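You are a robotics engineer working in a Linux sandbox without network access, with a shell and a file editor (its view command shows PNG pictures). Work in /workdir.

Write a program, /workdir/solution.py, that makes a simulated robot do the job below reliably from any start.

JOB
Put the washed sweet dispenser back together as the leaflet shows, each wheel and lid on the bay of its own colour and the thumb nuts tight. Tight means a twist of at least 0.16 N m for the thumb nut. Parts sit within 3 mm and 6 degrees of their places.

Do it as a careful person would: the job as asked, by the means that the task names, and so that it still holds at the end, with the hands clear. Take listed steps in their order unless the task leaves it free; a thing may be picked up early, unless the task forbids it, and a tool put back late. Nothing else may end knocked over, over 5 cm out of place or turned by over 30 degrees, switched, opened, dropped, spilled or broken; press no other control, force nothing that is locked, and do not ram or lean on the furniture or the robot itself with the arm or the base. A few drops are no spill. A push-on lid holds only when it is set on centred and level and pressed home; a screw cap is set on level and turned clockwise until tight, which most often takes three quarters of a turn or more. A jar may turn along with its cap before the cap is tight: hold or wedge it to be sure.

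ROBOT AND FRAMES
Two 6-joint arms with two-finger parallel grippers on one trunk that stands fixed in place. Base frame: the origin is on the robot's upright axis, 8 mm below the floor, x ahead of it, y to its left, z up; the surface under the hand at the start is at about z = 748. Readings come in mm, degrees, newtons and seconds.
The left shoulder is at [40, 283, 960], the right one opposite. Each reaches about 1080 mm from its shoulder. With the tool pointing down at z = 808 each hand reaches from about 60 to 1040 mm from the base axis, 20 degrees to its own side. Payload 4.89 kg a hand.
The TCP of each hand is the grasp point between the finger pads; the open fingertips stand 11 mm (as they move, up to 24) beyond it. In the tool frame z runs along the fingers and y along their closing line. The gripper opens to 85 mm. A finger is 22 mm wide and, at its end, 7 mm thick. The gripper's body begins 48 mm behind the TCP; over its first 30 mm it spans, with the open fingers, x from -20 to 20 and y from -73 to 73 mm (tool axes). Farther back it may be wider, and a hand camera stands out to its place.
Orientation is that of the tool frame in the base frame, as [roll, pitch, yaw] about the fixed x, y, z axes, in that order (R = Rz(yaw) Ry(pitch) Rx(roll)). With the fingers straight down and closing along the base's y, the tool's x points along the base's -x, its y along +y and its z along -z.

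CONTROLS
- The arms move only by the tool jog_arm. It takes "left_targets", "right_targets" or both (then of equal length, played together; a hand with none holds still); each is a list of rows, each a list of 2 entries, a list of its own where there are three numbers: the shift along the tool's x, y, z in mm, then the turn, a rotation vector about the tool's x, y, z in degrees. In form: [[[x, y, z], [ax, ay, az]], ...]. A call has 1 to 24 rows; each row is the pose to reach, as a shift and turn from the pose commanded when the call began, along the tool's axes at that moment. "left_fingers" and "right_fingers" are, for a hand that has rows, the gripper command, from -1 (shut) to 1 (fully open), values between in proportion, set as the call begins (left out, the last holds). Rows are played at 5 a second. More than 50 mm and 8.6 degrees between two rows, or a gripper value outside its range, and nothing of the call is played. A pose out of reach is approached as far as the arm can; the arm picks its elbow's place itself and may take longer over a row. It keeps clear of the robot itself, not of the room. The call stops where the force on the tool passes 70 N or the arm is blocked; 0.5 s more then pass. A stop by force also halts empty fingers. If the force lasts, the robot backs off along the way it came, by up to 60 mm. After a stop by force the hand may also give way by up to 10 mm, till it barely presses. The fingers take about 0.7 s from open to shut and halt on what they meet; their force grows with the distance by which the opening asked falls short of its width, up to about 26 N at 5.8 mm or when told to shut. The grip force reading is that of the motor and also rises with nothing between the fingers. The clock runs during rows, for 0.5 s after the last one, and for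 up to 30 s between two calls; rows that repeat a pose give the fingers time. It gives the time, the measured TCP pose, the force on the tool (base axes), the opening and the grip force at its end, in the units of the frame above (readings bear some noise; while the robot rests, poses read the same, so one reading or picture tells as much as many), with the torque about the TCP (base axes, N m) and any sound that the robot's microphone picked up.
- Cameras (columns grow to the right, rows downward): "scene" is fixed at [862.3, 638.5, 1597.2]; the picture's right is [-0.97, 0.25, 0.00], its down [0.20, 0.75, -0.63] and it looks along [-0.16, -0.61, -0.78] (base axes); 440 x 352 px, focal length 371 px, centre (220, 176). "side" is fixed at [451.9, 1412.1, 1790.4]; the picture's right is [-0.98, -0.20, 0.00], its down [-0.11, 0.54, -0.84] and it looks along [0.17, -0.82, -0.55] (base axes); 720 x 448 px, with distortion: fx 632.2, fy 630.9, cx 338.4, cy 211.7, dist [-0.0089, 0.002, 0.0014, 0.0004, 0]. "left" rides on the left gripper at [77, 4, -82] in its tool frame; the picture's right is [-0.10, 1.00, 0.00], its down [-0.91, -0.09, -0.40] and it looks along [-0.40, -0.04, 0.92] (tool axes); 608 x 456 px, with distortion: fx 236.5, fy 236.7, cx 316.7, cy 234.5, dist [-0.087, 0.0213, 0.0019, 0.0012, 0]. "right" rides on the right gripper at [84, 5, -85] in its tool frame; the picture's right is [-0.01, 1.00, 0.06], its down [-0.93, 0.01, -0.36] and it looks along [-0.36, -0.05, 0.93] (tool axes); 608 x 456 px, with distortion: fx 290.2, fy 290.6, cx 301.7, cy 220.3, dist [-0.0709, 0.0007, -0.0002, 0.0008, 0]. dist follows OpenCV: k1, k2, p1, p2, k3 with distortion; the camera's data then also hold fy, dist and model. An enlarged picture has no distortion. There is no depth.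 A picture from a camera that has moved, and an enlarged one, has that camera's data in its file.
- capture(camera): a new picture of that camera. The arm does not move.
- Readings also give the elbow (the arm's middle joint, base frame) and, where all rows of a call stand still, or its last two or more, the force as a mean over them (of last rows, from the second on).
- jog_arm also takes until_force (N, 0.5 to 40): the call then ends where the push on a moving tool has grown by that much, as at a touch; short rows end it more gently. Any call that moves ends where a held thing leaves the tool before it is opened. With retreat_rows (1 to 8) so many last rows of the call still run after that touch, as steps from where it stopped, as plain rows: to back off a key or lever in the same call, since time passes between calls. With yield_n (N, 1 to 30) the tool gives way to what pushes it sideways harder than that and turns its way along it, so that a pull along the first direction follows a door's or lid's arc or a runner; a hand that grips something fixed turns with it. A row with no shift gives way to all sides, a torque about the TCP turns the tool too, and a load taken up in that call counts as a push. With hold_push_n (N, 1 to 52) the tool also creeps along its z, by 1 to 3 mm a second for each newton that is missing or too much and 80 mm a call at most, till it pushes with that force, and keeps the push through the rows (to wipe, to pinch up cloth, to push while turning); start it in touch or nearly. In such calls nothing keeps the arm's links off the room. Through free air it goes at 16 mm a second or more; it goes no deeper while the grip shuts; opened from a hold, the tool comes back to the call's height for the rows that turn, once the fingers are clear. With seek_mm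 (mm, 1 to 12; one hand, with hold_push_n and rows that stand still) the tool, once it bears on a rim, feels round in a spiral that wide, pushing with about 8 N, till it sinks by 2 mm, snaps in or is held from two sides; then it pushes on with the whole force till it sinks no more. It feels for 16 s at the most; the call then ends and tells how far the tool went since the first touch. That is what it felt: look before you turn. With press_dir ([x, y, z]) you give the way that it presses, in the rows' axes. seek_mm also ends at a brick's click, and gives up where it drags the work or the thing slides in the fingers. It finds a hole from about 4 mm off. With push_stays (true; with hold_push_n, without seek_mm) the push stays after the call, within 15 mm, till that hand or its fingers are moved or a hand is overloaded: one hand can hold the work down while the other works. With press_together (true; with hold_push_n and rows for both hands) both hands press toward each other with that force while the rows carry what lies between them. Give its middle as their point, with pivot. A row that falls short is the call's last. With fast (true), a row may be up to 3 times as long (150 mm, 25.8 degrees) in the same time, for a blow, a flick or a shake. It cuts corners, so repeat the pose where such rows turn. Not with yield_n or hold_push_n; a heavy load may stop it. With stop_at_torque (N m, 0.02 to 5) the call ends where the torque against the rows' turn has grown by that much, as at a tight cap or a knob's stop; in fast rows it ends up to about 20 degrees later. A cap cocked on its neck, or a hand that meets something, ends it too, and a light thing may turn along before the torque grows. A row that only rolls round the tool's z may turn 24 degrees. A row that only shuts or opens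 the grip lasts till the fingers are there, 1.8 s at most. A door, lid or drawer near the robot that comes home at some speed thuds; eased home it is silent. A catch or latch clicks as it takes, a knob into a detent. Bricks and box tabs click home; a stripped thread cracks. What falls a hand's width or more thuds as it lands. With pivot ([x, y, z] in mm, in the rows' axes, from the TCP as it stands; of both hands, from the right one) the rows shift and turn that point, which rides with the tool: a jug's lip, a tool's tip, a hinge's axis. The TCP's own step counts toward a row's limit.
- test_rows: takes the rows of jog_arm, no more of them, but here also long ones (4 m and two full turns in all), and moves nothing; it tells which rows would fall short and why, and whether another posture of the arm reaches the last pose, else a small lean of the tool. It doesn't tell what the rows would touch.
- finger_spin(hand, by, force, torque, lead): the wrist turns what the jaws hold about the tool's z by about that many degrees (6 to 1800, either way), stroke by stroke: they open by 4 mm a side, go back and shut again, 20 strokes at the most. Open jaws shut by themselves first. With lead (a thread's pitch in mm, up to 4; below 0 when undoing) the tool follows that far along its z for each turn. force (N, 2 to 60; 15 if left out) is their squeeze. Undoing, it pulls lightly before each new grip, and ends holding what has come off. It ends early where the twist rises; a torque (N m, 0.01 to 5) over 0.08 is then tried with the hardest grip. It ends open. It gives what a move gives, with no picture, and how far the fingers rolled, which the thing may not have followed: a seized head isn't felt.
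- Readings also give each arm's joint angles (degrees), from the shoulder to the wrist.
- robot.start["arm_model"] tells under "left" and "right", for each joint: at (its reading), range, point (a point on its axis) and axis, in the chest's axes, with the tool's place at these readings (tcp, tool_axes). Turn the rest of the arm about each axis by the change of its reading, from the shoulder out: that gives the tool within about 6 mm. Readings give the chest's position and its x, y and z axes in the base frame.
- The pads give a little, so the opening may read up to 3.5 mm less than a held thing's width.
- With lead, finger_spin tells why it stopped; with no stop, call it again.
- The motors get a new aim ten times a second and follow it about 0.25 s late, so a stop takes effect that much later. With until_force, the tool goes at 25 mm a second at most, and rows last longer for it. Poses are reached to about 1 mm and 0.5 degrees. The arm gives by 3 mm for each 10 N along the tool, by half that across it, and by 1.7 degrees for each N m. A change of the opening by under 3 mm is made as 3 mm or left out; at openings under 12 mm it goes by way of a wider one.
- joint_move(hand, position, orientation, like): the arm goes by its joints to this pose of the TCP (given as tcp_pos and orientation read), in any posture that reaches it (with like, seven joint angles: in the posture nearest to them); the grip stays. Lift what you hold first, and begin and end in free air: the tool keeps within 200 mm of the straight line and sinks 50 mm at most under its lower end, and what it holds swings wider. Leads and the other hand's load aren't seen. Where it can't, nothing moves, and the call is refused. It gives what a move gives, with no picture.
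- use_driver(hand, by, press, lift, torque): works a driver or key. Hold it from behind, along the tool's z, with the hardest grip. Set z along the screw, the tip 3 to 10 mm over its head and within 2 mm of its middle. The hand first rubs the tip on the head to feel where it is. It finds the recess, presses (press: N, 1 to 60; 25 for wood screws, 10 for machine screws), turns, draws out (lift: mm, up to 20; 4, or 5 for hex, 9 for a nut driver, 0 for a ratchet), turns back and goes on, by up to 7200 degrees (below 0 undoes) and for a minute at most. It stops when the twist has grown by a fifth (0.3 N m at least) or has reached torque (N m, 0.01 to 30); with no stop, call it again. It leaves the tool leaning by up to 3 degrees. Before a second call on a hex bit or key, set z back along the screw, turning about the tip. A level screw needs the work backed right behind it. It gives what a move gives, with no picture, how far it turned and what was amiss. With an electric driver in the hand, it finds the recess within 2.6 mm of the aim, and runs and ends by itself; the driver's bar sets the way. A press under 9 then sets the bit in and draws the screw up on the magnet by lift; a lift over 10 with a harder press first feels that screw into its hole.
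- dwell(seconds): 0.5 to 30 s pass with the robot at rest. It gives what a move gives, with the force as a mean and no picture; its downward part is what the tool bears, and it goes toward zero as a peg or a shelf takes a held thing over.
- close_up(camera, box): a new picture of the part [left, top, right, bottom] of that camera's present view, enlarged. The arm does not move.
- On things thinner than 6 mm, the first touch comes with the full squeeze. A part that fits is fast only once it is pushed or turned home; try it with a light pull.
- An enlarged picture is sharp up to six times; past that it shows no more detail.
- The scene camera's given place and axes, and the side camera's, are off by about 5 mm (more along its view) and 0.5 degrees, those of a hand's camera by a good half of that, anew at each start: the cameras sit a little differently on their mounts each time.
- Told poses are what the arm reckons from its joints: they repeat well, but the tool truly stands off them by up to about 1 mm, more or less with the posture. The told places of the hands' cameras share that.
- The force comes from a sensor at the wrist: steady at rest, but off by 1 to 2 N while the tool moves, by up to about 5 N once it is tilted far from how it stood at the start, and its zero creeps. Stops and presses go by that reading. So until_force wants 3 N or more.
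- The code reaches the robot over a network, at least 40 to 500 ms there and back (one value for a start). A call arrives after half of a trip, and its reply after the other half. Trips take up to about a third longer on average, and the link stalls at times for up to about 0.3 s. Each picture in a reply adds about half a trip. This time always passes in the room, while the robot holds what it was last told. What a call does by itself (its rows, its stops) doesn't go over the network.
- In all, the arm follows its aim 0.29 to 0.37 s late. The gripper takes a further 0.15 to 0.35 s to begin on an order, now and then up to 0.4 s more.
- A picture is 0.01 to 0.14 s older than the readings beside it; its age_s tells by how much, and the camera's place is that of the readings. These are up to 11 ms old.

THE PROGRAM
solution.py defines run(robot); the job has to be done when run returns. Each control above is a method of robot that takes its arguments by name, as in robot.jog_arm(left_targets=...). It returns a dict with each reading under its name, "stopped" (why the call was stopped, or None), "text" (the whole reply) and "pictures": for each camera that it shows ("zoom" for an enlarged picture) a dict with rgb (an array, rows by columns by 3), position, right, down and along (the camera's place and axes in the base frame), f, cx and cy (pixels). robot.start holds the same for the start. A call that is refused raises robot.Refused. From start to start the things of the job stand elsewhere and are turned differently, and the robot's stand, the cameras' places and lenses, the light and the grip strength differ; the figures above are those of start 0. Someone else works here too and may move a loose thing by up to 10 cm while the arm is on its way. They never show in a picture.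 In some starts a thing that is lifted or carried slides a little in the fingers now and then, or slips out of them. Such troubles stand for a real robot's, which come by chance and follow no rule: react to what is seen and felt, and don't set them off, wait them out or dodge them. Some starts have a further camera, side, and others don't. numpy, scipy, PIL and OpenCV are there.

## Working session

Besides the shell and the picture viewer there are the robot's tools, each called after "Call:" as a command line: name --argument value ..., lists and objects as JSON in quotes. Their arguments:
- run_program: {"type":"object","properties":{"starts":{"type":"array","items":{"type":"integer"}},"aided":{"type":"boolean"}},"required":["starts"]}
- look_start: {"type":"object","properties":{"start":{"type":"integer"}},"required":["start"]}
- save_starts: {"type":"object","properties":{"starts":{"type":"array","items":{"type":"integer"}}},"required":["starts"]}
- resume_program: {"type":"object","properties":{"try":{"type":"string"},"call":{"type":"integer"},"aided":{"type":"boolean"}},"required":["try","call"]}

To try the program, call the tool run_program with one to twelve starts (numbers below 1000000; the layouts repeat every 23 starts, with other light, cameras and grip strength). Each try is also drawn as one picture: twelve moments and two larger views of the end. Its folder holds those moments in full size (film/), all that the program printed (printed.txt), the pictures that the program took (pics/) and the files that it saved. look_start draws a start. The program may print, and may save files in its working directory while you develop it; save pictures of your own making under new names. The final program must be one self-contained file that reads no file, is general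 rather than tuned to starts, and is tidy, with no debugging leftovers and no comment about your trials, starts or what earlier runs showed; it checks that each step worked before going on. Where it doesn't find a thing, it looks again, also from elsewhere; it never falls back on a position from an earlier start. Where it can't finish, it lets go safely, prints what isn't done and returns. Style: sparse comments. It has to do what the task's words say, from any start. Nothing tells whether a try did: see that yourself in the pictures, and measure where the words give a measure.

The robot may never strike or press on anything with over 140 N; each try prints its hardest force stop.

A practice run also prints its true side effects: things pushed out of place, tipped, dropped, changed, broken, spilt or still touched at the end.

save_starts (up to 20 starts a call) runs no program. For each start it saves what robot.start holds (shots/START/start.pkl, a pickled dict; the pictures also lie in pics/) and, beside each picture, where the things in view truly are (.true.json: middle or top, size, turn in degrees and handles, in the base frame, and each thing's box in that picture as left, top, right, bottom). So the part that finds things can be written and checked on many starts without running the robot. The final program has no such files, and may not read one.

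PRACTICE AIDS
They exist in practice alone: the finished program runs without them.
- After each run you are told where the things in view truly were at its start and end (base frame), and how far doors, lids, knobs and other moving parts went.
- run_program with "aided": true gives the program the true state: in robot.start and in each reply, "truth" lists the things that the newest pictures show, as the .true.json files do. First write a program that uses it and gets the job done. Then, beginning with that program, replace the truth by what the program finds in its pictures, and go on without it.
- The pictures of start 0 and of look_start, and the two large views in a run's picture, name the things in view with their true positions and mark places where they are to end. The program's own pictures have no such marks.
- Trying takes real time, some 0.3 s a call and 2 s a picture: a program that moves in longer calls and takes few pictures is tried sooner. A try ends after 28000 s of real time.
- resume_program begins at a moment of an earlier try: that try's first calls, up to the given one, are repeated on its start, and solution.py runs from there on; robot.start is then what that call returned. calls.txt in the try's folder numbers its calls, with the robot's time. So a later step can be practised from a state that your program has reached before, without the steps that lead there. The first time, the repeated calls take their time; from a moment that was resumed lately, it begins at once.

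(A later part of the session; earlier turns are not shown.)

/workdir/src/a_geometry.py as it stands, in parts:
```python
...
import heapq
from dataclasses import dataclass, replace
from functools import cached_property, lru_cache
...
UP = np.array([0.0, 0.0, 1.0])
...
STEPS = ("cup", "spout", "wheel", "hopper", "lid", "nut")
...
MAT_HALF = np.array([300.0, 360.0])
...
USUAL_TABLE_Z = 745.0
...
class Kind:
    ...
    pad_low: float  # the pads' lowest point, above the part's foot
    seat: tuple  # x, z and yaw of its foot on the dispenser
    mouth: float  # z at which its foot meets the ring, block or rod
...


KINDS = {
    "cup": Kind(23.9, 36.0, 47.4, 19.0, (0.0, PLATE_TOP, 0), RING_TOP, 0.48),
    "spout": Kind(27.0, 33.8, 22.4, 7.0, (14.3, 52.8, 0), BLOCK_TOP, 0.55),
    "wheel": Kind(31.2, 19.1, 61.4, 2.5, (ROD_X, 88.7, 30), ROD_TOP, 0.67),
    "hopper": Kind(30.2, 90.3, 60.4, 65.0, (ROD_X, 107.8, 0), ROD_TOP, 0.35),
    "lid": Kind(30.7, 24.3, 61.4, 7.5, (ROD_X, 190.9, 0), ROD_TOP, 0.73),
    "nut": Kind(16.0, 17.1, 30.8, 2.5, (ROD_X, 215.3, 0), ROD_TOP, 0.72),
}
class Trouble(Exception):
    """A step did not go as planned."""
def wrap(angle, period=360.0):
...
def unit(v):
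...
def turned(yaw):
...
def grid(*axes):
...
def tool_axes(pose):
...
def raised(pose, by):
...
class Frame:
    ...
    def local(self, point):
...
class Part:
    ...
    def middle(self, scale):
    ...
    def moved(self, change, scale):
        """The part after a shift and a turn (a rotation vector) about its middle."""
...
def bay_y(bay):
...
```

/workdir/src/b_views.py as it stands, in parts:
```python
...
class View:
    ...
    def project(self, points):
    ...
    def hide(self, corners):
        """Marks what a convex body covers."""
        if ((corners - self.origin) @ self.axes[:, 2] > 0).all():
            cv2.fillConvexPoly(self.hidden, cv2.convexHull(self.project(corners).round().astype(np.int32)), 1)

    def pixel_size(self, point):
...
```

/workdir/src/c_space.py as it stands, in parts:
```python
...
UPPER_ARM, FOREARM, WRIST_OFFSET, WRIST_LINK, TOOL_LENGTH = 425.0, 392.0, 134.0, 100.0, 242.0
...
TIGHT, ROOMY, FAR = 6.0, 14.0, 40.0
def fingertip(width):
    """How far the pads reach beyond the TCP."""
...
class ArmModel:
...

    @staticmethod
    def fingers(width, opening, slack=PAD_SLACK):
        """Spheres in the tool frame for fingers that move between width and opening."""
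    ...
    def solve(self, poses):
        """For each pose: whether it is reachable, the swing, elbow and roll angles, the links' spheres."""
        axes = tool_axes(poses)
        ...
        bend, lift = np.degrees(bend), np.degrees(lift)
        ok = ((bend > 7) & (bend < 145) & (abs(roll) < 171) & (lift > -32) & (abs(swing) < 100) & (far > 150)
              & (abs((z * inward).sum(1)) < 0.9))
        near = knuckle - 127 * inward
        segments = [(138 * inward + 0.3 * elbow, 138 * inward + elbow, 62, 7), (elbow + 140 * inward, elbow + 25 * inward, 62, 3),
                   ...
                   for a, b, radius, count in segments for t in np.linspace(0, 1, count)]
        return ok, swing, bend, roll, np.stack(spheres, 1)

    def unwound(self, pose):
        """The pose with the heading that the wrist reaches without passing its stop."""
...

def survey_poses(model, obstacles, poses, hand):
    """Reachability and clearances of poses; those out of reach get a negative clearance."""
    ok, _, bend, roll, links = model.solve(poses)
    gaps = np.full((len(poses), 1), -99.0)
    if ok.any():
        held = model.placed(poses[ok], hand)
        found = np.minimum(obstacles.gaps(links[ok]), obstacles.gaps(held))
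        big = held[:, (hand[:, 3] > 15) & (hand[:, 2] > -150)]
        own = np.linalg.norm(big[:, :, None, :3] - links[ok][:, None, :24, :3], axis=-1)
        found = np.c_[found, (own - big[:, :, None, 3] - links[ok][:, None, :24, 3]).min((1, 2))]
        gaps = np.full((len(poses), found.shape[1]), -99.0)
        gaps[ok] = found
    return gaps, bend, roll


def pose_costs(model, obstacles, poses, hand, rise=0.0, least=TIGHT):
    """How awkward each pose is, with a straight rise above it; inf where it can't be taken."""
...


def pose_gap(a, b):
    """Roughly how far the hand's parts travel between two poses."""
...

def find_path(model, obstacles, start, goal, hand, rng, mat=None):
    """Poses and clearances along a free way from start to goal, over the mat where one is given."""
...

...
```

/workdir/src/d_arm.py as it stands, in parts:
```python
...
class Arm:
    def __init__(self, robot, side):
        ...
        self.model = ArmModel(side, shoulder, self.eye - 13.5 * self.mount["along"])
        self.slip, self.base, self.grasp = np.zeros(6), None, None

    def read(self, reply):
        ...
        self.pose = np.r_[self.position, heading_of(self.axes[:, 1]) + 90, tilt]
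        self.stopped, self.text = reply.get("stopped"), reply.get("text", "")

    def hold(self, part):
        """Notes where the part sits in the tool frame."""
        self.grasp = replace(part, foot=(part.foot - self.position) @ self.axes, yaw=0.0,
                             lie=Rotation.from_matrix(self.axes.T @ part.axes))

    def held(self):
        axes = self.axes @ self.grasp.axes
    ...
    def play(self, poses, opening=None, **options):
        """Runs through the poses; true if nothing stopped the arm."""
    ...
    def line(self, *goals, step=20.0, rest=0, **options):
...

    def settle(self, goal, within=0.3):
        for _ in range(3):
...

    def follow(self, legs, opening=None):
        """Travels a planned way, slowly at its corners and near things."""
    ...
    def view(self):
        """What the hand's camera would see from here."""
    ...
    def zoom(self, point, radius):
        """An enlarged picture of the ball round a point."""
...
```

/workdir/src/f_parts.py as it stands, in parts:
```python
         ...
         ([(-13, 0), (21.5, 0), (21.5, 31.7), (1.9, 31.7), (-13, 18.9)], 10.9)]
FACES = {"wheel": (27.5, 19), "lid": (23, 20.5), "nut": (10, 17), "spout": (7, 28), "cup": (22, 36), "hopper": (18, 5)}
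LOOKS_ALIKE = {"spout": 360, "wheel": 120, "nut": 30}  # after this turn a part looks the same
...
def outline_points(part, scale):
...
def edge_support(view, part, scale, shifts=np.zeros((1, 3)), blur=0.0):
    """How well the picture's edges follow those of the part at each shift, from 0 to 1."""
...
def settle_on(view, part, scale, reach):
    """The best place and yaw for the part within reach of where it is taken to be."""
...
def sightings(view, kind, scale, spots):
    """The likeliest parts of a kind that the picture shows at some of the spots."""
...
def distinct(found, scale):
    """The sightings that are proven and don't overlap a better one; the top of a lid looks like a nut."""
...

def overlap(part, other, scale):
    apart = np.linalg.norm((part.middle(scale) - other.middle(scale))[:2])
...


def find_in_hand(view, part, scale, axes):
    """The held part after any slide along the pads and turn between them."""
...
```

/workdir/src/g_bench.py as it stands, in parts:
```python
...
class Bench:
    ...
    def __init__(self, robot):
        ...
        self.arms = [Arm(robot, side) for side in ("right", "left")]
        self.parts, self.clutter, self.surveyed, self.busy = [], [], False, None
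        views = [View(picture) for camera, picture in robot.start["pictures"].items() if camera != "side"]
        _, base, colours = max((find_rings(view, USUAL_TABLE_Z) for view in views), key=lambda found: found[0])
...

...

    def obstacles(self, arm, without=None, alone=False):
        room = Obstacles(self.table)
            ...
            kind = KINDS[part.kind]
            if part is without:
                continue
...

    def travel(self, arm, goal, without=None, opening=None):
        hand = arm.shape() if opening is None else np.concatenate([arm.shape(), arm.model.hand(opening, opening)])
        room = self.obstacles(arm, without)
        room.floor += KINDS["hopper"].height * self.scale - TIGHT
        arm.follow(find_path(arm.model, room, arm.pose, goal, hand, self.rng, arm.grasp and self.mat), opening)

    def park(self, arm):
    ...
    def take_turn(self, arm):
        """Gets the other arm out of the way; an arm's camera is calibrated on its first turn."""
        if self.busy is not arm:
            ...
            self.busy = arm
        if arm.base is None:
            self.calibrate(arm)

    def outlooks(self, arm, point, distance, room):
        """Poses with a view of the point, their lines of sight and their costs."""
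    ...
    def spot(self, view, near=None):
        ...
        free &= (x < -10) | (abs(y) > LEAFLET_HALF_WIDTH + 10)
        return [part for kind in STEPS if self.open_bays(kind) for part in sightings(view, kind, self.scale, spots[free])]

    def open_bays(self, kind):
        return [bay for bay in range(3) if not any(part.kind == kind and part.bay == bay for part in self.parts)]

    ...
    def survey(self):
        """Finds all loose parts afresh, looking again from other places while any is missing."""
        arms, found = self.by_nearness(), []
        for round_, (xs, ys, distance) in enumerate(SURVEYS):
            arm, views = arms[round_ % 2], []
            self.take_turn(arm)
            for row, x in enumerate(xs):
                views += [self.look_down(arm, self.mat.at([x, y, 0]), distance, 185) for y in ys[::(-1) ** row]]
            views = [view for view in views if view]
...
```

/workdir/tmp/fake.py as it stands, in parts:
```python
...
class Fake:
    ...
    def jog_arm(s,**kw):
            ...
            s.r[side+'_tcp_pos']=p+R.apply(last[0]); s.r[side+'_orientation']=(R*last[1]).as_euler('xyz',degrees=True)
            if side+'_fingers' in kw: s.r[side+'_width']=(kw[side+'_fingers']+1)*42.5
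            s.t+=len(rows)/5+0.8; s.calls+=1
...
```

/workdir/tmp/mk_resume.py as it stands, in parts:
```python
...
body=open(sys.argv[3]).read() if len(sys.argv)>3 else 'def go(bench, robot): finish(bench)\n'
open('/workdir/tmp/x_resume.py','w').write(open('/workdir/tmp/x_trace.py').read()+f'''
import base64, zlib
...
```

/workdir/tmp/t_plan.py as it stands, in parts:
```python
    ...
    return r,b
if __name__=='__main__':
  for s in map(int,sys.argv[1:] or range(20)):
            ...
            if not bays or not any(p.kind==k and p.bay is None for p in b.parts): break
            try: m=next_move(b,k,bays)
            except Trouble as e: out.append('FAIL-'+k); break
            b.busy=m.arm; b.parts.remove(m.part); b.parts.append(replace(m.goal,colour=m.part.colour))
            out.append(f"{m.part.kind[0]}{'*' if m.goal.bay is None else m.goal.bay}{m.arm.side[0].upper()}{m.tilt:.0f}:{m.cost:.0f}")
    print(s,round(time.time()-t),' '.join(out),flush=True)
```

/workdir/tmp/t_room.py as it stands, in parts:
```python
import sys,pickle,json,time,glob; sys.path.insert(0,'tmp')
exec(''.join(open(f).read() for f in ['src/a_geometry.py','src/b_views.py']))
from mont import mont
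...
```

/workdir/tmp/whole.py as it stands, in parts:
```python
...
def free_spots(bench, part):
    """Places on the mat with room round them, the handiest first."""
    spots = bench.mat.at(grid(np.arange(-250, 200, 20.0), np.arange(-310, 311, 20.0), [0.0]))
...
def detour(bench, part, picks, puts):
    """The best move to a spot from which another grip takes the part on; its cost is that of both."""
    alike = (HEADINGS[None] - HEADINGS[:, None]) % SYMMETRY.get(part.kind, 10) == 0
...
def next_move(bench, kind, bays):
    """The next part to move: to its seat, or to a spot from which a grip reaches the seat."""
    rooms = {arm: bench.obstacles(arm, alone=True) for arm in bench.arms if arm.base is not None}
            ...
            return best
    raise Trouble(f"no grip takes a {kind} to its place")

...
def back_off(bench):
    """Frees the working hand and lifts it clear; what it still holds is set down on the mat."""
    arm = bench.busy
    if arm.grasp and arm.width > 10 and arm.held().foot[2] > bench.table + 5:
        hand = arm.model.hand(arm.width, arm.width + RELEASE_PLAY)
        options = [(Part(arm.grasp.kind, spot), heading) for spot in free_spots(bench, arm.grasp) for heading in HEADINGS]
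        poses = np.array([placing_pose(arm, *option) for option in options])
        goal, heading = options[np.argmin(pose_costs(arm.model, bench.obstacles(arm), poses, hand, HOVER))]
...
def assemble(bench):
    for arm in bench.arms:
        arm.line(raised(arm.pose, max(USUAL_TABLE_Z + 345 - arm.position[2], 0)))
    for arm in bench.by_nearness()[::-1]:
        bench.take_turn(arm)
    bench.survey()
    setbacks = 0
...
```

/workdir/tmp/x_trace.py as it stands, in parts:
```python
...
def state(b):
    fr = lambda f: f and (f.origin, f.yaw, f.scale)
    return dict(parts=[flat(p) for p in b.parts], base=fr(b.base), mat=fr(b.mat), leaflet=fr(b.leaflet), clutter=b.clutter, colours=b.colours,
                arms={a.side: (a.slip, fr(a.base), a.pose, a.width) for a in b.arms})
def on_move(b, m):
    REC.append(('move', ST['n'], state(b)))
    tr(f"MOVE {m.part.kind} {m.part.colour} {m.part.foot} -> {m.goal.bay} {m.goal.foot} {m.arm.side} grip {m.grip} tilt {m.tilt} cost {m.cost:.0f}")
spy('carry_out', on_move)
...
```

```bash
cd /workdir && python3 - <<'E'
import re
def sub(f,a,b):
    s=open(f).read(); assert a in s,(f,a); open(f,'w').write(s.replace(a,b))
# ---- geometry
f='src/a_geometry.py'
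sub(f,"    seat: tuple ","    bite: float  # how high the fingertips may end in a stretched grip\n    seat: tuple ")
for a,b in (("47.4, 19.0,","47.4, 19.0, 29.0,"),("22.4, 7.0,","22.4, 7.0, 19.0,"),("61.4, 2.5,","61.4, 2.5, 10.0,"),("60.4, 65.0,","60.4, 65.0, 78.0,"),("61.4, 7.5,","61.4, 7.5, 9.0,"),("30.8, 2.5,","30.8, 2.5, 9.0,"),("(14.3, 52.8, 0)","(14.9, 52.5, 0)")): sub(f,a,b)
# ---- path finding
f='src/c_space.py'; s=open(f).read()
s=s[:s.index("def find_path(")]+'''class Router:
    """Finds a free way between two poses, as legs: each a row of poses with their clearances."""

    def __init__(self, model, obstacles, hand, start, goal):
        self.model, self.obstacles, self.hand = model, obstacles, hand
        self.ends = [model.unwound(start), model.unwound(goal)]
        self.end_gaps = survey_poses(model, obstacles, np.array(self.ends), hand)[0]

    def probe(self, a, b):
        """The leg from a to b, and how many of its poses are free; near its ends the way may be as narrow as they are."""
        poses = np.linspace(a, b, int(pose_gap(a, b) / 8) + 2)
        gaps = survey_poses(self.model, self.obstacles, poses, self.hand)[0]
        needed = np.minimum(*(gap + 0.12 * pose_gap(poses, end)[:, None] for end, gap in zip(self.ends, self.end_gaps)))
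        free = (gaps >= np.minimum(needed, ROOMY) - 1).all(1)
        return (poses, gaps[:, 1:].min(1)), np.argmin(np.r_[free, False])

    def shortest(self, stops):
        nodes = np.array(self.ends + stops)
        lengths = pose_gap(nodes[:, None], nodes[None]) + 15
        queue, done = [(0.0, 0.0, 0, 0)], {}
        while queue and 1 not in done:
            _, so_far, node, before = heapq.heappop(queue)
            if node not in done:
                leg, free = self.probe(nodes[before], nodes[node])
                if free == len(leg[0]):
                    done[node] = done[before] + [leg] if node else []
                    for other in set(range(len(nodes))) - set(done):
                        total = so_far + lengths[node, other]
                        heapq.heappush(queue, (total + lengths[other, 1], total, other, node))
        return done.get(1)

    def explore(self, rng, allowed):
        """Stops along a way, from two random trees that grow toward each other."""
        start, goal = self.ends
        trees = [[[start]], [[goal]]]
        heights = min(start[2], goal[2]), max(start[2], goal[2], self.obstacles.floor + 300) + 40
        for turn in range(500):
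            spread = np.array([60, 60, 0, 20, 3 if abs(start[4] - goal[4]) < 5 else 10]) * (1 + turn / 200)
            target = start + np.clip(rng.uniform(-0.3, 1.3), 0, 1) * (goal - start) + spread * rng.normal(size=5)
            target[2] = rng.uniform(*heights)
            for second, tree in enumerate(trees[::(-1) ** turn] if allowed(target) or turn > 250 else ()):
                branch = min(tree, key=lambda branch: pose_gap(branch[-1], target))
                (poses, _), free = self.probe(branch[-1], target)
                if free < min(5, len(poses)):
                    break
                target = poses[-1 if free == len(poses) else free - 3]
                tree.append(branch + [target])
                if second and free == len(poses):
                    way = np.array(trees[0][-1] + trees[1][-1][-2::-1])
                    return list(way[1:-1]) + list((way[1:] + way[:-1]) / 2)
        return []

    def route(self, rng, allowed):
        if (self.end_gaps[1, 1:] < 0).any():
            raise Trouble("there is no room for the arm")
        stops = [raised(end, up) + back * np.r_[unit(self.model.shoulder[:2] - end[:2]), 0, 0, 0] for end in self.ends
                 for up, back in ((50, 0), (120, 0), (220, 0), (70, 50), (160, 90), (260, 160))]
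        stops = list(filter(allowed, stops))
        legs = self.shortest(stops)
        for _ in range(2):
            legs = legs or self.shortest(stops + self.explore(rng, allowed))
        if not legs:
            raise Trouble("there is no free way for the arm")
        return legs


'''
old=s[s.index("def survey_poses("):s.index("def pose_costs(")]
s=s.replace(old,'''def survey_poses(model, obstacles, poses, hand):
    """Clearances of poses from the floor, each obstacle, the arm itself and the end of its reach; the elbow and roll angles."""
    leeway, _, bend, roll, links = model.solve(poses)
    gaps = np.full((len(poses), len(obstacles.shapes) + 4), -99.0)
    ok = leeway > -20
    if ok.any():
        held, links = model.placed(poses[ok], hand), links[ok]
        big = held[:, (hand[:, 3] > 15) & (hand[:, 2] > -150)]
        own = np.linalg.norm(big[:, :, None, :3] - links[:, None, :24, :3], axis=-1) - big[:, :, None, 3] - links[:, None, :24, 3]
        gaps[ok] = np.c_[np.minimum(obstacles.gaps(links), obstacles.gaps(held)), own.min((1, 2)) - 15, leeway[ok]]
    return gaps, bend, roll


''')
old=s[s.index("        ok = ((bend > 7)"):s.index("        near = knuckle - 127")]
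s=s.replace(old,'''        stretch = UPPER_ARM + FOREARM - np.hypot(far, high)
        leeway = 4 * np.min([stretch, 147 - bend, 173 - abs(roll), lift + 34, 100 - abs(swing), far - 150,
                             92 - 100 * abs((z * inward).sum(1))], 0)
''').replace("return ok, swing, bend, roll","return leeway, swing, bend, roll").replace("whether it is reachable, the swing","its leeway to the joints' limits, the swing")
open(f,'w').write(s)
# ---- views, parts, arm, bench
sub('src/b_views.py',"""            cv2.fillConvexPoly(self.hidden, cv2.convexHull(self.project(corners).round().astype(np.int32)), 1)
""","""            hull = cv2.convexHull(self.project(corners).round().astype(np.int32))
            cv2.fillConvexPoly(self.hidden, hull, 1)
            cv2.polylines(self.hidden, [hull], True, 1, 4)
""")
sub('src/d_arm.py',"""        self.stopped, self.text = reply.get("stopped"), reply.get("text", "")
""","""        self.stopped = reply.get("stopped") or ""
        if "left the tool" in self.stopped:
            self.grasp = None
""")
sub('src/d_arm.py',"""        self.slip, self.base, self.grasp = np.zeros(6), None, None
""","""        self.slip, self.base = np.zeros(6), None
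        self.grasp, self.held_width, self.clear_z = None, 0.0, 0.0
""")
f='src/g_bench.py'
sub(f,"""    def travel(self, arm, goal, without=None, opening=None):
""","""    def travel(self, arm, goal, opening=None):
        \"\"\"Goes to a pose, higher than any loose part stands, and with a load over the mat.\"\"\"
        def allowed(pose):
            return arm.grasp is None or (abs(self.mat.local(pose[:3])[:2]) < MAT_HALF - 40).all()

""")
sub(f,"room = self.obstacles(arm, without)","room = self.obstacles(arm)")
sub(f,"        arm.follow(find_path(arm.model, room, arm.pose, goal, hand, self.rng, arm.grasp and self.mat), opening)\n",
"        arm.clear_z = 0.0\n        arm.follow(Router(arm.model, room, hand, arm.pose, goal).route(self.rng, allowed), opening)\n        arm.clear_z = goal[2]\n")
sub(f,"""        return [part for kind in STEPS if self.open_bays(kind) for part in sightings(view, kind, self.scale, spots[free])]
""","""        found = [part for kind in STEPS if self.open_bays(kind) for part in sightings(view, kind, self.scale, spots[free])]
        return unexplained(view, distinct(found, self.scale), self.scale)
""")
sub('src/f_parts.py',"def overlap(",'''def unexplained(view, parts, scale):
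    """The sightings that don't borrow their edges from a better one."""
    kept = []
    for part in parts:
        if edge_support(view, part, scale)[0] > 0.85 * KINDS[part.kind].proof:
            kept.append(part)
            if part.kind != "hopper":
                view.hide(outline_points(part, scale))
    return kept


def overlap(''')
E
cat > src/h_plan.py <<'E'
# ---------------------------------------------------------------- choosing grips

HEADINGS, TILTS = np.arange(0, 360, 10.0), np.arange(-36, 67, 6.0)
SYMMETRY = {"spout": 360, "wheel": 120}  # the other parts may end turned any way
FLATS = {"spout": 180, "nut": 30}  # the pads meet flat faces at these headings
PICK_PLAY, RELEASE_PLAY = 16.0, 10.0  # the fingers open this much wider than the part
HOVER, LOW_HOVER, LEAD_IN = 100.0, 32.0, 20.0
DETOUR_COST = 25.0


@dataclass
class Move:
    cost: float
    arm: Arm = None
    part: Part = None
    grip: np.ndarray = None  # the tool's pose against the part's foot and yaw
    width: float = 0.0
    goal: Part = None  # without one, any handy spot


def cheapest(moves):
    return min(moves, key=lambda move: move.cost, default=Move(np.inf))


def plain_grips(kind, scale, stances):
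    """Grips at these headings and tilts, with the end of the pads across the part's axis."""
    kind, grips = KINDS[kind], np.c_[np.zeros((len(stances), 3)), stances]
    lean = np.radians(grips[:, 4:])
    height = kind.pad_low * scale + 11 * (np.cos(lean) + abs(np.sin(lean)))
    grips[:, :3] = height * UP - (fingertip(kind.width * scale) - 11) * tool_axes(grips)[..., 2]
    return grips


def on_part(part, grips):
    return np.concatenate([part.foot + grips[..., :3] @ turned(part.yaw).T, grips[..., 3:] + [part.yaw, 0]], -1)


def pinch_plate(grips, scale):
    """Which grips across a spout would close on its plate."""
    edge = scale * grid([SPOUT_PLATE], [0], np.linspace(0, KINDS["spout"].height, 12))
    x, _, z = np.moveaxis((edge - grips[:, None, :3]) @ tool_axes(grips), -1, 0)
    return ((abs(x) < 12.5) & (z < fingertip(KINDS["spout"].width) + 1.5)).any(1)


def seat_of(kind, bay, base):
    x, z, yaw = KINDS[kind].seat
    return Part(kind, base.at([x, bay_y(bay), z]), base.yaw + yaw, bay=bay)


def rise_over(place, scale):
    kind = KINDS[place.kind]
    if place.bay is None:
        return HOVER
    return max(kind.mouth * scale + LEAD_IN, HOVER) - kind.seat[1] * scale


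def grip_costs(arm, room, place, every=10):
    """The cost of each plain grip (heading by tilt) on a part that stands at a place."""
    scale = arm.base.scale
    width = KINDS[place.kind].width * scale
    grips = plain_grips(place.kind, scale, grid(HEADINGS, TILTS))
    tried = grips[:, 3] % every == 0
    if place.kind == "spout":
        tried &= (grips[:, 3] % 180 != 0) | ~pinch_plate(grips, scale)
    hand = arm.model.hand(width, width + (PICK_PLAY if place.bay is None else RELEASE_PLAY))
    cost = np.full(len(grips), np.inf)
    cost[tried] = pose_costs(arm.model, room, on_part(place, grips[tried]), hand, rise_over(place, scale))
    cost = cost.reshape(len(HEADINGS), -1) + (TILTS / 36) ** 2 + 2 * (TILTS < -20)
    if place.kind == "nut" and place.bay is not None:
        cost = np.max([np.roll(cost, turn, 0) for turn in range(7)], 0) + 20 * (TILTS != 0)
    return cost


def best_move(arm, part, picks, goal, puts, symmetry):
    apart = HEADINGS[None] - HEADINGS[:, None]
    first, last = (arm.model.winding(place.foot, place.yaw + HEADINGS) for place in (part, goal))
    swing = np.where(apart % symmetry == 0, abs(last[None] - first[:, None]) / 90, np.inf)
    cost = picks[:, None] + puts[None] + swing[..., None] * (1 + (TILTS / 45) ** 2)
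    pick, put, tilt = np.unravel_index(np.argmin(cost), cost.shape)
    grip = plain_grips(part.kind, arm.base.scale, [(HEADINGS[pick], TILTS[tilt])])[0]
    return Move(cost[pick, put, tilt], arm, part, grip, KINDS[part.kind].width, replace(goal, yaw=goal.yaw + apart[pick, put]))


def free_spots(bench, part):
    """Places on the mat with room round them, the handiest first."""
    spots = bench.mat.at(grid(np.arange(-230, 200, 20.0), np.arange(-290, 291, 20.0), [0.0]))
    spots[:, 2] = bench.table
    room = bench.obstacles(bench.arms[0], part, alone=True)
    radius = KINDS[part.kind].radius
    gaps = room.gaps(np.c_[spots + 12 * UP, np.full(len(spots), radius)][:, None])[:, 1:].min(1)
    reach = np.min([np.linalg.norm(spots - arm.model.shoulder, axis=1) for arm in bench.arms], 0)
    merit = np.where(gaps > 14, np.minimum(gaps, 45) - np.maximum(reach - 720, 0) / 5, -np.inf)
    chosen = []
    while np.isfinite(merit.max()) and len(chosen) < 14:
        chosen.append(spots[np.argmax(merit)])
        merit[np.linalg.norm(spots - chosen[-1], axis=1) < 60] = -np.inf
    return chosen


def detour(bench, part, picks, puts):
    """The best move to a spot from which another grip takes the part on; its cost is that of both."""
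    alike = (HEADINGS[None] - HEADINGS[:, None]) % SYMMETRY.get(part.kind, 10) == 0
    onward = {arm: np.where(alike[..., None], cost[None], np.inf).min(1) for arm, cost in puts.items()}
    flats = np.where(HEADINGS % FLATS.get(part.kind, 10) == 0, 0, np.inf)[:, None]
    best = Move(np.inf)
    for tried, spot in enumerate(free_spots(bench, part) if np.isfinite(list(picks.values())).any() else ()):
        there = {arm: grip_costs(arm, bench.obstacles(arm, part, alone=True), Part(part.kind, spot)) for arm in puts}
        for turn, yaw in enumerate(HEADINGS):
            costs = {arm: np.roll(cost, -turn, 0) for arm, cost in there.items()}
            second = min((costs[arm] + flats + onward[arm]).min() for arm in puts)
            first = cheapest(best_move(arm, part, picks[arm], Part(part.kind, spot, yaw), costs[arm], 360) for arm in picks)
            best = cheapest([best, replace(first, cost=first.cost + second)])
        if best.cost < 4 * tried:
            break
    return best


def stretch(bench, part, without=None):
    """A fingertip grip, good only for setting the part down elsewhere. Taken askew, it turns into the pads."""
    kind, scale, moves = KINDS[part.kind], bench.scale, []
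    stances = grid(np.arange(0, 360, 5.0), np.arange(-54, 55, 3.0), [-5, 0, 5])
    axes = tool_axes(np.c_[np.zeros((len(stances), 3)), stances[:, :2]])
    for x, z, width, facing in SPOUT_BITES if part.kind == "spout" else [(0.0, kind.bite, kind.width, 0)]:
        grips = np.c_[scale * np.array([x, 0, z]) - fingertip(width * scale) * axes[..., 2] - stances[:, 2:] * axes[..., 0], stances[:, :2]]
        askew = abs(wrap(grips[:, 3] - facing, FLATS.get(part.kind, 5)))
        tried = askew <= FLATS.get(part.kind, 0) / 6
        if part.kind == "spout" and not facing:
            tried &= ~pinch_plate(grips, scale)
        strain = ((grips[:, 4] / 36) ** 2 + (askew / 10) ** 2 + abs(stances[:, 2]) / 2)[tried]
        for arm in bench.arms:
            hand = arm.model.hand(width * scale, wide_opening(part.kind, scale))
            room = bench.obstacles(arm, part, without, alone=True)
            cost = pose_costs(arm.model, room, on_part(part, grips[tried]), hand, LOW_HOVER) + strain
            moves.append(Move(cost.min(), arm, part, grips[tried][np.argmin(cost)], width))
    return cheapest(moves)


def wide_opening(kind, scale):
    return (SPOUT_BITES[1][2] if kind == "spout" else KINDS[kind].width) * scale + PICK_PLAY


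def make_way(bench, parts):
    """A move that fetches a part from where no plain grip takes it, or clears away a neighbour of it."""
    move = cheapest(stretch(bench, part) for part in parts)
    pairs = [(part, other) for part in parts for other in bench.parts if other.bay is None and other is not part]
    pairs.sort(key=lambda pair: np.linalg.norm(pair[0].foot - pair[1].foot) - 2 * KINDS[pair[1].kind].height)
    for part, other in pairs[:5]:
        if np.isinf(move.cost) and np.isfinite(stretch(bench, part, other).cost):
            move = stretch(bench, other)
    return move


def next_move(bench, kind):
    """The next part to move: to its seat, or to a spot from which a grip reaches the seat."""
    rooms = {arm: bench.obstacles(arm, alone=True) for arm in bench.arms}
    parts, bays = [part for part in bench.parts if part.kind == kind and part.bay is None], bench.open_bays(kind)
    picks = {part: {arm: grip_costs(arm, room, part, FLATS.get(kind, 10)) for arm, room in rooms.items()} for part in parts}
    puts = {bay: {arm: grip_costs(arm, room, seat_of(kind, bay, arm.base)) for arm, room in rooms.items()} for bay in bays}
    moves = {(part, bay): min((best_move(arm, part, picks[part][arm], seat_of(kind, bay, arm.base), puts[bay][arm], SYMMETRY.get(kind, 10))
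                               for arm in rooms), key=lambda move: move.cost + (move.arm is not bench.busy))
             for part in parts for bay in bays if part.colour in (None, bench.colours[bay])}
    if not moves:
        raise Trouble(f"a {kind} was not found")
    count = min(len(parts), len(bays))
    plans = [list(zip(some, order)) for some in combinations(parts, count) for order in permutations(bays, count)]
    plan = min(plans, key=lambda plan: sum(min(moves[pair].cost, 2 * DETOUR_COST) if pair in moves else 1e3 for pair in plan))
    for part, bay in sorted((pair for pair in plan if pair in moves), key=lambda pair: moves[pair].cost):
        best = moves[part, bay]
        if best.cost > DETOUR_COST:
            best = min(best, detour(bench, part, picks[part], puts[bay]), key=lambda move: move.cost + 8 * (move is not best))
        if np.isfinite(best.cost):
            return best
    best = make_way(bench, parts)
    if np.isinf(best.cost):
        raise Trouble(f"no grip takes a {kind} to its place")
    return best


E
python3 - <<'E'
f='/workdir/src/f_parts.py'; s=open(f).read()
s=s.replace("FACES = {","SPOUT_PLATE = 21.5\nSPOUT_BITES = [(-2.0, 19.0, 22.4, 0), (5.75, 11.0, 37.5, 90)]  # across and along: x, z, width, heading\nFACES = {",1); open(f,'w').write(s)
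f='/workdir/src/g_bench.py'; s=open(f).read()
s=s.replace("def obstacles(self, arm, without=None, alone=False)","def obstacles(self, arm, *without, alone=False)").replace("if part is without:","if part in without:"); open(f,'w').write(s)
f='/workdir/src/c_space.py'; s=open(f).read()
s=s.replace('''    @staticmethod
    def placed(''','''    def winding(self, point, headings):
        swing = self.solve(np.r_[point, 0, 0][None])[1][0]
        return swing + (headings - swing) % 360

    @staticmethod
    def placed('''); open(f,'w').write(s)
E
cat > src/i_work.py <<'E'
# ---------------------------------------------------------------- handling the parts

DEPTH_PLAY = 2.8  # a part that stops this near its seat's height is home
OVERRUN = 5.0
RETRY_SHIFTS = ((0, 0), (0, 0), (-1.5, 0), (1.5, 0), (0, 1.5), (0, -1.5))


def check_grip(arm):
    if arm.grasp is None or arm.width < arm.held_width - 5:
        arm.grasp = None
        raise Trouble("a part has left the fingers")


def pick(bench, move):
    arm, part, scale = move.arm, move.part, bench.scale
    kind = KINDS[part.kind]
    hover, opening = (HOVER, move.width * scale + PICK_PLAY) if move.goal else (LOW_HOVER, wide_opening(part.kind, scale))
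    bench.travel(arm, raised(on_part(part, move.grip), hover), opening)
    bench.check_around(arm, part.foot)
    poised = raised(on_part(part, move.grip), min(kind.height - kind.pad_low + 12, hover))
    if not arm.line(poised, step=10, rest=2, until_force=6):
        raise Trouble(f"something is in the way of the {part.kind}")
    seen = settle_on(arm.zoom(part.middle(scale), 85), part, scale, 6.0)
    turn = wrap(seen.yaw - part.yaw, LOOKS_ALIKE.get(part.kind, 1e-6))
    if seen.score < 0.8 * kind.proof or abs(turn) > 16:
        raise Trouble(f"the {part.kind} is not where it was")
    part.foot, part.yaw = seen.foot, part.yaw + turn
    grip = on_part(part, move.grip)
    if not arm.line(np.r_[grip[:2], arm.position[2], grip[3:]], grip, step=10, rest=2, until_force=6):
        raise Trouble(f"the fingers met something by the {part.kind}")
    for _ in range(3):
        arm.fingers(0)
        if abs(arm.width - move.width * scale) < 3:
            break
        arm.fingers(opening)
    else:
        raise Trouble(f"the fingers did not close on the {part.kind}")
    askew = wrap(move.grip[3], 90) if part.kind == "spout" else wrap(move.grip[3], FLATS.get(part.kind, 5))
    arm.hold(part.moved(np.r_[0, 0, 0, 0, 0, askew], scale))
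    across = outline_points(arm.grasp, scale)[:, 1]
    arm.grasp.foot[1] -= (across.min() + across.max()) / 2
    bench.parts.remove(part)
    arm.line(raised(grip, 10), raised(grip, hover), step=15)
    check_grip(arm)


def look_in_hand(arm):
    check_grip(arm)
    part, scale = arm.held(), arm.base.scale
    seen = find_in_hand(arm.zoom(part.middle(scale), 70), part, scale, arm.axes)
    if seen.score > 0.55 * KINDS[part.kind].proof:
        arm.hold(seen)


def placing_pose(arm, foot, heading):
    """The tool's pose that stands the held part upright on a point."""
    up = arm.grasp.axes[:, 2]
    pose = np.r_[0, 0, 0, heading, np.degrees(np.arctan2(up[0], -up[2]))]
    pose[:3] = foot - tool_axes(pose) @ arm.grasp.foot
    return pose


def sink(arm, *way):
    """Goes down the way till the held part bears, and makes room for what pushes it aside."""
    calm, bottom = arm.force, way[-1][2]
    arm.line(*way, step=10, until_force=7)
    for _ in range(4):
        depth = arm.position[2] - bottom
        if depth < OVERRUN + 1.5 or arm.grasp is None:
            break
        here = arm.pose + np.r_[0.2 * (arm.force - calm)[:2], 0, 0, 0]
        arm.line(here, raised(here, -depth), step=10, until_force=9)
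        if arm.position[2] - bottom > depth - 1:
            break
    check_grip(arm)


def lower(bench, arm, goal, heading):
    """Sets the held part down by touch, till it stops at the goal's height."""
    scale, kind = bench.scale, KINDS[goal.kind]
    ahead, left, _ = np.c_[turned(arm.base.yaw).T, np.zeros((3, 2))]
    rise, fitted = rise_over(goal, scale), goal.kind if goal.bay is not None else None
    bench.travel(arm, raised(placing_pose(arm, goal.foot, heading), rise))
    for forward, aside in RETRY_SHIFTS:
        look_in_hand(arm)
        pose = placing_pose(arm, goal.foot, heading) + forward * ahead + aside * left
        above, way = raised(pose, rise), []
        if fitted == "spout":  # its plate has to pass the block's edge before the rail takes it
            mouth = (kind.mouth - kind.seat[1]) * scale
            above, way = above - 1.8 * ahead, [raised(pose, mouth - 3) - 1.8 * ahead, raised(pose, mouth - 10)]
        if fitted == "nut":
            pose = raised(pose, THREAD_RUN)
        arm.settle(above)
        sink(arm, *way, raised(pose, -OVERRUN))
        short = arm.position[2] - pose[2]
        if short < DEPTH_PLAY + 1 and catch_thread(bench, arm) if fitted == "nut" else 0.8 - OVERRUN < short < DEPTH_PLAY:
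            return
        arm.line(raised(arm.pose, above[2] - arm.position[2]), step=10, rest=1, until_force=20)
    raise Trouble(f"the {goal.kind} did not go into its place")


def let_go(bench, arm, goal):
    held = arm.held()
    bench.parts.append(replace(goal, yaw=held.yaw, colour=held.colour))
    arm.grasp = None
    arm.fingers(arm.held_width + RELEASE_PLAY)
    arm.rise()


def set_aside(bench, arm):
    """Stands the held part on a handy spot of the mat."""
    look_in_hand(arm)
    hand, room = arm.model.hand(arm.width, arm.width + PICK_PLAY), bench.obstacles(arm)
    options = []
    for rank, spot in enumerate(free_spots(bench, arm.grasp)):
        poses = np.array([arm.model.unwound(placing_pose(arm, spot, heading)) for heading in HEADINGS])
        cost = pose_costs(arm.model, room, poses, hand, HOVER) + pose_gap(poses, arm.model.unwound(arm.pose)) / 200 + rank / 2
        options.append((cost.min(), rank, spot, HEADINGS[np.argmin(cost)]))
    for cost, _, spot, heading in sorted(options)[:4]:
        check_grip(arm)
        if np.isfinite(cost):
            with suppress(Trouble):
                goal = Part(arm.grasp.kind, spot)
                lower(bench, arm, goal, heading)
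                return let_go(bench, arm, goal)
    raise Trouble("there is no room to set a part down")


def carry_out(bench, move):
    arm, goal = move.arm, move.goal
    bench.take_turn(arm)
    pick(bench, move)
    if goal is None:
        return set_aside(bench, arm)
    lower(bench, arm, goal, goal.yaw + move.grip[3])
    if goal.kind == "nut" and goal.bay is not None and tighten(bench, arm, goal):
        bench.tight.add(goal.bay)
    let_go(bench, arm, goal)


def back_off(bench):
    """Frees the working hand and lifts it clear; what it still holds is set down on the mat."""
    arm = bench.busy
    arm.rise()
    if arm.grasp:
        set_aside(bench, arm)


E
cat > src/j_nuts.py <<'E'
# ---------------------------------------------------------------- the thumb nuts

THREAD_PITCH, THREAD_RUN, TIGHT_TORQUE = 1.25, 8.3, 0.23


def free_stroke(bench, arm, foot):
    """How far the hand can turn the nut clockwise, in whole flats."""
    poses = np.array([placing_pose(arm, foot, arm.pose[3] - turn) for turn in range(10, 121, 10)])
    hand = arm.model.hand(arm.held_width, arm.held_width + RELEASE_PLAY)
    free = np.isfinite(pose_costs(arm.model, bench.obstacles(arm), poses, hand, least=3))
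    return 30 * max(np.argmin(np.r_[free, False]) // 3, 1)


def stroke(arm, foot, heading, turns):
    return [raised(placing_pose(arm, foot, heading - turn), -THREAD_PITCH * turn / 360) for turn in turns]


def catch_thread(bench, arm):
    """Turns the nut under a light push; true if a pull then fails to lift it. The hand ends at its first heading."""
    grasp, foot, heading = arm.grasp, arm.held().foot, arm.pose[3]
    rows = stroke(arm, foot, heading, np.r_[0, 0, 0, 0:free_stroke(bench, arm, foot) + 1:6])
    arm.play(rows, hold_push_n=8, press_dir=(-UP @ arm.axes).round(4).tolist(), yield_n=2, stop_at_torque=0.2)
    low = arm.pose
    arm.line(raised(low, 10), step=2, rest=1, until_force=5)
    check_grip(arm)
    caught = arm.position[2] - low[2] < 2.5
    rows = stroke(arm, arm.held().foot, heading, np.r_[wrap(heading - arm.pose[3]):0:-7.5, 0, 0])
    if caught:
        arm.fingers(arm.held_width + RELEASE_PLAY)
    arm.play(rows)
    arm.grasp = grasp
    return caught


def tighten(bench, arm, seat):
    """Runs the nut down; true if it takes the torque and sits on the lid."""
    grasp, tight = arm.grasp, False
    for _ in range(5 if abs(arm.pose[4]) < 3 else 0):
        arm.read(arm.robot.finger_spin(hand=arm.side, by=1440, force=15, torque=TIGHT_TORQUE, lead=THREAD_PITCH))
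        arm.grasp = grasp
        if arm.stopped:
            tight = "rose to the torque" in arm.stopped
            break
    tight = tight or tighten_by_strokes(bench, arm, seat)
    arm.grasp = grasp
    return tight and arm.held().foot[2] - seat.foot[2] < THREAD_RUN / 2


def tighten_by_strokes(bench, arm, seat):
    """The same for a leaning hand, which has to swing round the rod."""
    foot, heading = arm.held().foot, arm.pose[3]
    rows = stroke(arm, foot, heading, np.arange(0, free_stroke(bench, arm, foot) + 1, 1.5))
    feed = rows[0][2] - rows[-1][2]
    for sunk in np.arange(0, 1.6 * THREAD_RUN, feed):
        way = [raised(row, -min(sunk, max(foot[2] - seat.foot[2], 0))) for row in rows]
        arm.fingers(0)
        arm.play(way[5::5] + way[-1:], stop_at_torque=0.12)
        at = int(np.clip(round(wrap(heading - arm.pose[3]) / 1.5), 0, len(way) - 1))
        twists = [arm.torque[2]]
        while (len(twists) > 1 or arm.stopped) and at + 2 < len(way):
            at += 2
            arm.play(way[at - 1:at + 1] + way[at:at + 1])
            twists.append(arm.torque[2])
            if min(twists[-2:]) > TIGHT_TORQUE or len(twists) > 6 and np.mean(twists[-4:]) > 0.8 * TIGHT_TORQUE:
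                return True
        arm.fingers(arm.held_width + RELEASE_PLAY)
        arm.play(way[at::-5] + way[:1] * 2)
    return False


E
cat > src/y_run.py <<'E'
# ---------------------------------------------------------------- the job

def assemble(bench):
    for kind in STEPS:
        for _ in range(12):
            if bench.open_bays(kind):
                carry_out(bench, next_move(bench, kind))
        if bench.open_bays(kind):
            raise Trouble(f"a {kind} could not be brought to its place")
        if kind not in bench.inspected:
            bench.inspect(kind)


def run(robot):
    bench = Bench(robot)
    for _ in range(12):
        try:
            back_off(bench)
            bench.survey()
            assemble(bench)
            break
        except (Trouble, robot.Refused) as trouble:
            print(f"Setback: {trouble}.")
    with suppress(Trouble, robot.Refused):
        back_off(bench)
    for arm in bench.arms:
        with suppress(Trouble, robot.Refused):
            bench.park(arm)
    undone = [f"{kind} of the {bench.colours[bay]} bay" for kind in STEPS for bay in range(3)
              if bay in bench.open_bays(kind) or kind == "nut" and bay not in bench.tight]
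    print("Not done: " + ", ".join(undone) + "." if undone else "The dispenser is assembled.")
E
python3 - <<'E'
def sub(f,a,b):
    s=open(f).read(); assert a in s,(f,a); open(f,'w').write(s.replace(a,b))
sub('/workdir/src/a_geometry.py',"from dataclasses","from contextlib import suppress\nfrom dataclasses")
sub('/workdir/src/d_arm.py','''                             lie=Rotation.from_matrix(self.axes.T @ part.axes))
''','''                             lie=Rotation.from_matrix(self.axes.T @ part.axes))
        self.held_width = self.width
''')
sub('/workdir/src/d_arm.py',"    def settle(self",'''    def rise(self):
        """Goes straight up to the height at which the last journey ended."""
        if self.clear_z - self.position[2] > 3:
            self.line(raised(self.pose, self.clear_z - self.position[2]), step=15)

    def settle(self''')
sub('/workdir/src/d_arm.py',"None, 0.0, 0.0\n","None, 0.0, USUAL_TABLE_Z + 345\n")
f='/workdir/src/g_bench.py'
sub(f,"self.surveyed, self.busy = [], [], False, None","self.surveyed, self.busy = [], [], False, None\n        self.doubts, self.inspected, self.tight = [], set(), set()")
sub(f,"""        arms, found = self.by_nearness(), []
""","""        arms, found = self.by_nearness(), []
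        for arm in arms[::-1]:
            if arm.base is None:
                self.take_turn(arm)
                self.calibrate(arm)
""")
sub(f,"""        if arm.base is None:
            self.calibrate(arm)

""","\n")
sub(f,"Gets the other arm out of the way; an arm's camera is calibrated on its first turn.","Gets the other arm out of the way.")
sub(f,"    def open_bays(",'''    def check_around(self, arm, point):
        for seen in self.spot(arm.zoom(point, 170), point):
            if not any(overlap(seen, known, self.scale) for known in self.parts + self.doubts):
                self.doubts.append(seen)
                raise Trouble(f"a {seen.kind} has been moved")

    def inspect(self, kind):
        arm = self.busy
        self.inspected.add(kind)
        x, z, _ = KINDS[kind].seat
        self.look_down(arm, self.base.at([x, 0, z]), 330, 140)

    def open_bays(''')
sub('/workdir/src/i_work.py','''    arm = bench.busy
    arm.rise()
    if arm.grasp:
        set_aside(bench, arm)
''','''    for arm in bench.arms:
        arm.rise()
        if arm.grasp:
            set_aside(bench, arm)
''')
sub('/workdir/src/i_work.py',"Frees the working hand and lifts it clear; what it still holds","Lifts the hands clear; what they still hold")
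sub('/workdir/tmp/x_trace.py',"-> {m.goal.bay} {m.goal.foot} {m.arm.side} grip {m.grip} tilt {m.tilt} cost","-> {m.goal and (m.goal.bay, m.goal.foot.round().tolist())} {m.arm.side} grip {m.grip} cost")
sub('/workdir/tmp/x_trace.py',"colours=b.colours,","colours=b.colours, more=dict(doubts=[], inspected=set(b.inspected), tight=set(b.tight)),")
sub('/workdir/tmp/t_plan.py',"next_move(b,k,bays)","next_move(b,k)")
sub('/workdir/tmp/t_plan.py',"""            b.busy=m.arm; b.parts.remove(m.part); b.parts.append(replace(m.goal,colour=m.part.colour))
            out.append(f"{m.part.kind[0]}{'*' if m.goal.bay is None else m.goal.bay}{m.arm.side[0].upper()}{m.tilt:.0f}:{m.cost:.0f}")
""","""            out.append(f"{m.part.kind[0]}{'!'+str(m.grip[3]) if m.goal is None else '*' if m.goal.bay is None else m.goal.bay}{m.arm.side[0].upper()}{m.grip[4]:.0f}:{m.cost:.0f}")
            r.hold=m.width*b.scale; t0=time.time()
            try: carry_out(b,m)
            except Trouble as e: out.append('FAIL:'+str(e)); back_off(b)
            if time.time()-t0>4: out.append(f'({time.time()-t0:.0f}s)')
""")
sub('/workdir/tmp/t_plan.py',"if __name__=='__main__':","""def stub():
    whole.settle_on=lambda v,p,*a: replace(p,score=1); whole.look_in_hand=lambda a: None; Bench.check_around=lambda *a: None; Arm.zoom=lambda *a: None
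    whole.sink=lambda arm,*way: arm.line(raised(way[-1],5)); whole.catch_thread=lambda *a: True; whole.tighten=lambda *a: True
if __name__=='__main__':
  stub()""")
sub('/workdir/tmp/fake.py',"(kw[side+'_fingers']+1)*42.5","(kw[side+'_fingers']+1)*42.5 or getattr(s,'hold',0)")
E
(timeout 570 python3 tmp/t_plan.py 0 1 14 5 13 7 > tmp/p1.txt 2>&1 & timeout 570 python3 tmp/t_plan.py 2 3 4 6 8 9 10 > tmp/p2.txt 2>&1; wait); cat tmp/p1.txt tmp/p2.txt
```

```text
0 94 c2R-6:1 c1L-6:1 c0L-6:1 s2L-12:6 s1L-12:7 s!170.0R-6:7 (4s) s0R-12:7 w2L54:12 w1R54:13 w0R54:21 FAIL:there is no free way for the arm (18s) w0R54:21 FAIL:there is no free way for the arm (16s) w0R54:21 FAIL:there is no free way for the arm (30s) w0R54:12 (13s) h2R-12:1 h1L24:2 h0L42:3 l0L-6:2 l1R-6:2 l2R-6:2 n1R-18:26 n0L-18:26
1 19 c2L-6:1 c0R-6:1 c1R-6:1 s0R-12:6 s2R-12:6 s!85.0R12:2 s*R6:8 s1L-12:7 w2L54:10 w*R6:15 w0L54:11 w*R24:16 w1L54:11 h0R6:1 h1R-6:1 h2R30:3 l0R-6:2 l1R-6:2 l2R6:2 n2R0:6 n0R0:6 n1R0:6
14 21 c0R-6:1 c2R-6:1 c1R-6:1 s1R-12:7 s0R-12:6 s!165.0L27:7 (6s) s2L-12:7 w2R60:12 w1R54:13 (8s) w0R54:15 h2R-12:1 h0L-12:1 h1R-18:2 l0L-6:2 l2R-6:2 l1R-12:2 n0L0:6
5 21 c1R-6:1 c0R-6:1 h!135.0R-12:0 c!10.0R-48:15 c2R-6:1 s2R-12:7 s0R-12:8 s*L-12:9 s1L-12:8 w2R30:8 w1R30:9 w0R30:13 h1R0:1 h2R0:1 h0L36:3 l2L6:3 l0L-6:3 l1L-6:3 n2L0:6 n1L0:6 n*L-12:12 n0R0:6
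13 15 c2L-6:1 c0L-6:1 c1R-6:3 s2R-12:7 s0R-12:7 s1R-12:8 w2R30:8 w0R30:8 w1R30:11 h1R0:1 h0L36:4 h2R48:8 l1R6:2 l0R-6:3 l2L36:4 n2L0:6 n1R0:6 n0R0:6
7 39 c1R-6:1 c2R-6:1 c0R-6:1 s0R-12:7 s1R-12:7 s2R-6:9 w1R54:14 w2R54:15 (14s) w0R54:15 (14s) h0R-12:1 h1R-12:1 h2R12:1 l0R-6:2 l2R6:2 l1R6:2 n1R0:6 n2R0:6 n0R0:6
2 12 c2R-6:1 c1R-6:1 c0R-6:1 s0R-12:6 s2L-12:8 s1L-12:8 w0L54:10 w2R60:13 w1L54:16 h1L18:1 h0R12:1 h2R-18:2 l2R-6:2 l0R-12:2 l1L-18:3 n2L0:6 n1L0:6 n0L0:6
3 23 c1R-6:1 c0R-6:1 c2R-6:1 s2R-12:6 s1R-12:6 s0R-12:7 w2R54:11 w0R54:14 (13s) w1R54:12 h2R6:1 h0R6:1 h1R-12:1 l2R-6:2 l1R6:2 l0R-6:2 n2R0:6 n1R0:9 n0R0:9
4 16 c1R-6:1 c2R-6:1 c0L-6:1 s2L-12:7 s0L-12:7 s1L-12:7 w0L30:8 w2L30:9 (4s) w1L30:12 h1R-12:1 h0L24:2 h2R48:10 l1R-6:3 l0R-18:3 l2L24:3 n2R0:8 n1R0:10 n0L-18:26
6 21 c2R-6:1 c1R-6:1 c0R-6:2 s2R-12:6 s1R-12:6 s0R-12:6 w2R54:10 w0R54:13 (12s) w1L54:14 h1R-6:1 h0L24:2 h2R24:2 l2R-6:2 l0R6:2 l1L36:4 n0R0:6
8 11 c0R-12:1 c2R-12:1 c1R-12:1 s1R-12:7 s2L-12:9 s0L-12:11 w1R30:8 w0R30:8 w2R30:8 h2R6:1 h1L24:2 h0L42:4 l1L-18:3 l0R-12:3 l2L24:3 n1R0:8
9 19 c0L-6:1 c1R-6:1 c2R-6:1 s2R-12:6 s0R-18:7 s1R-12:8 w2R54:11 w1L54:16 w*L48:22 (7s) w0L54:12 h0L-6:1 h1L-6:1 h2R30:2 l1L-6:2 l2R-18:3 l0L18:4 n1L0:6 n0L0:6 n2L0:15
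10 14 c2L-6:1 c1R-6:1 c0R-6:3 s2R-12:9 s1R-12:10 s0R-12:7 w0L30:10 w1L30:12 w*R12:14 w2L30:10 h2L0:1 h1R-12:1 h0R24:2 l1R-6:3 l0R-6:3 l2R6:3 n1R0:6 n2R0:6 n0L0:6
```

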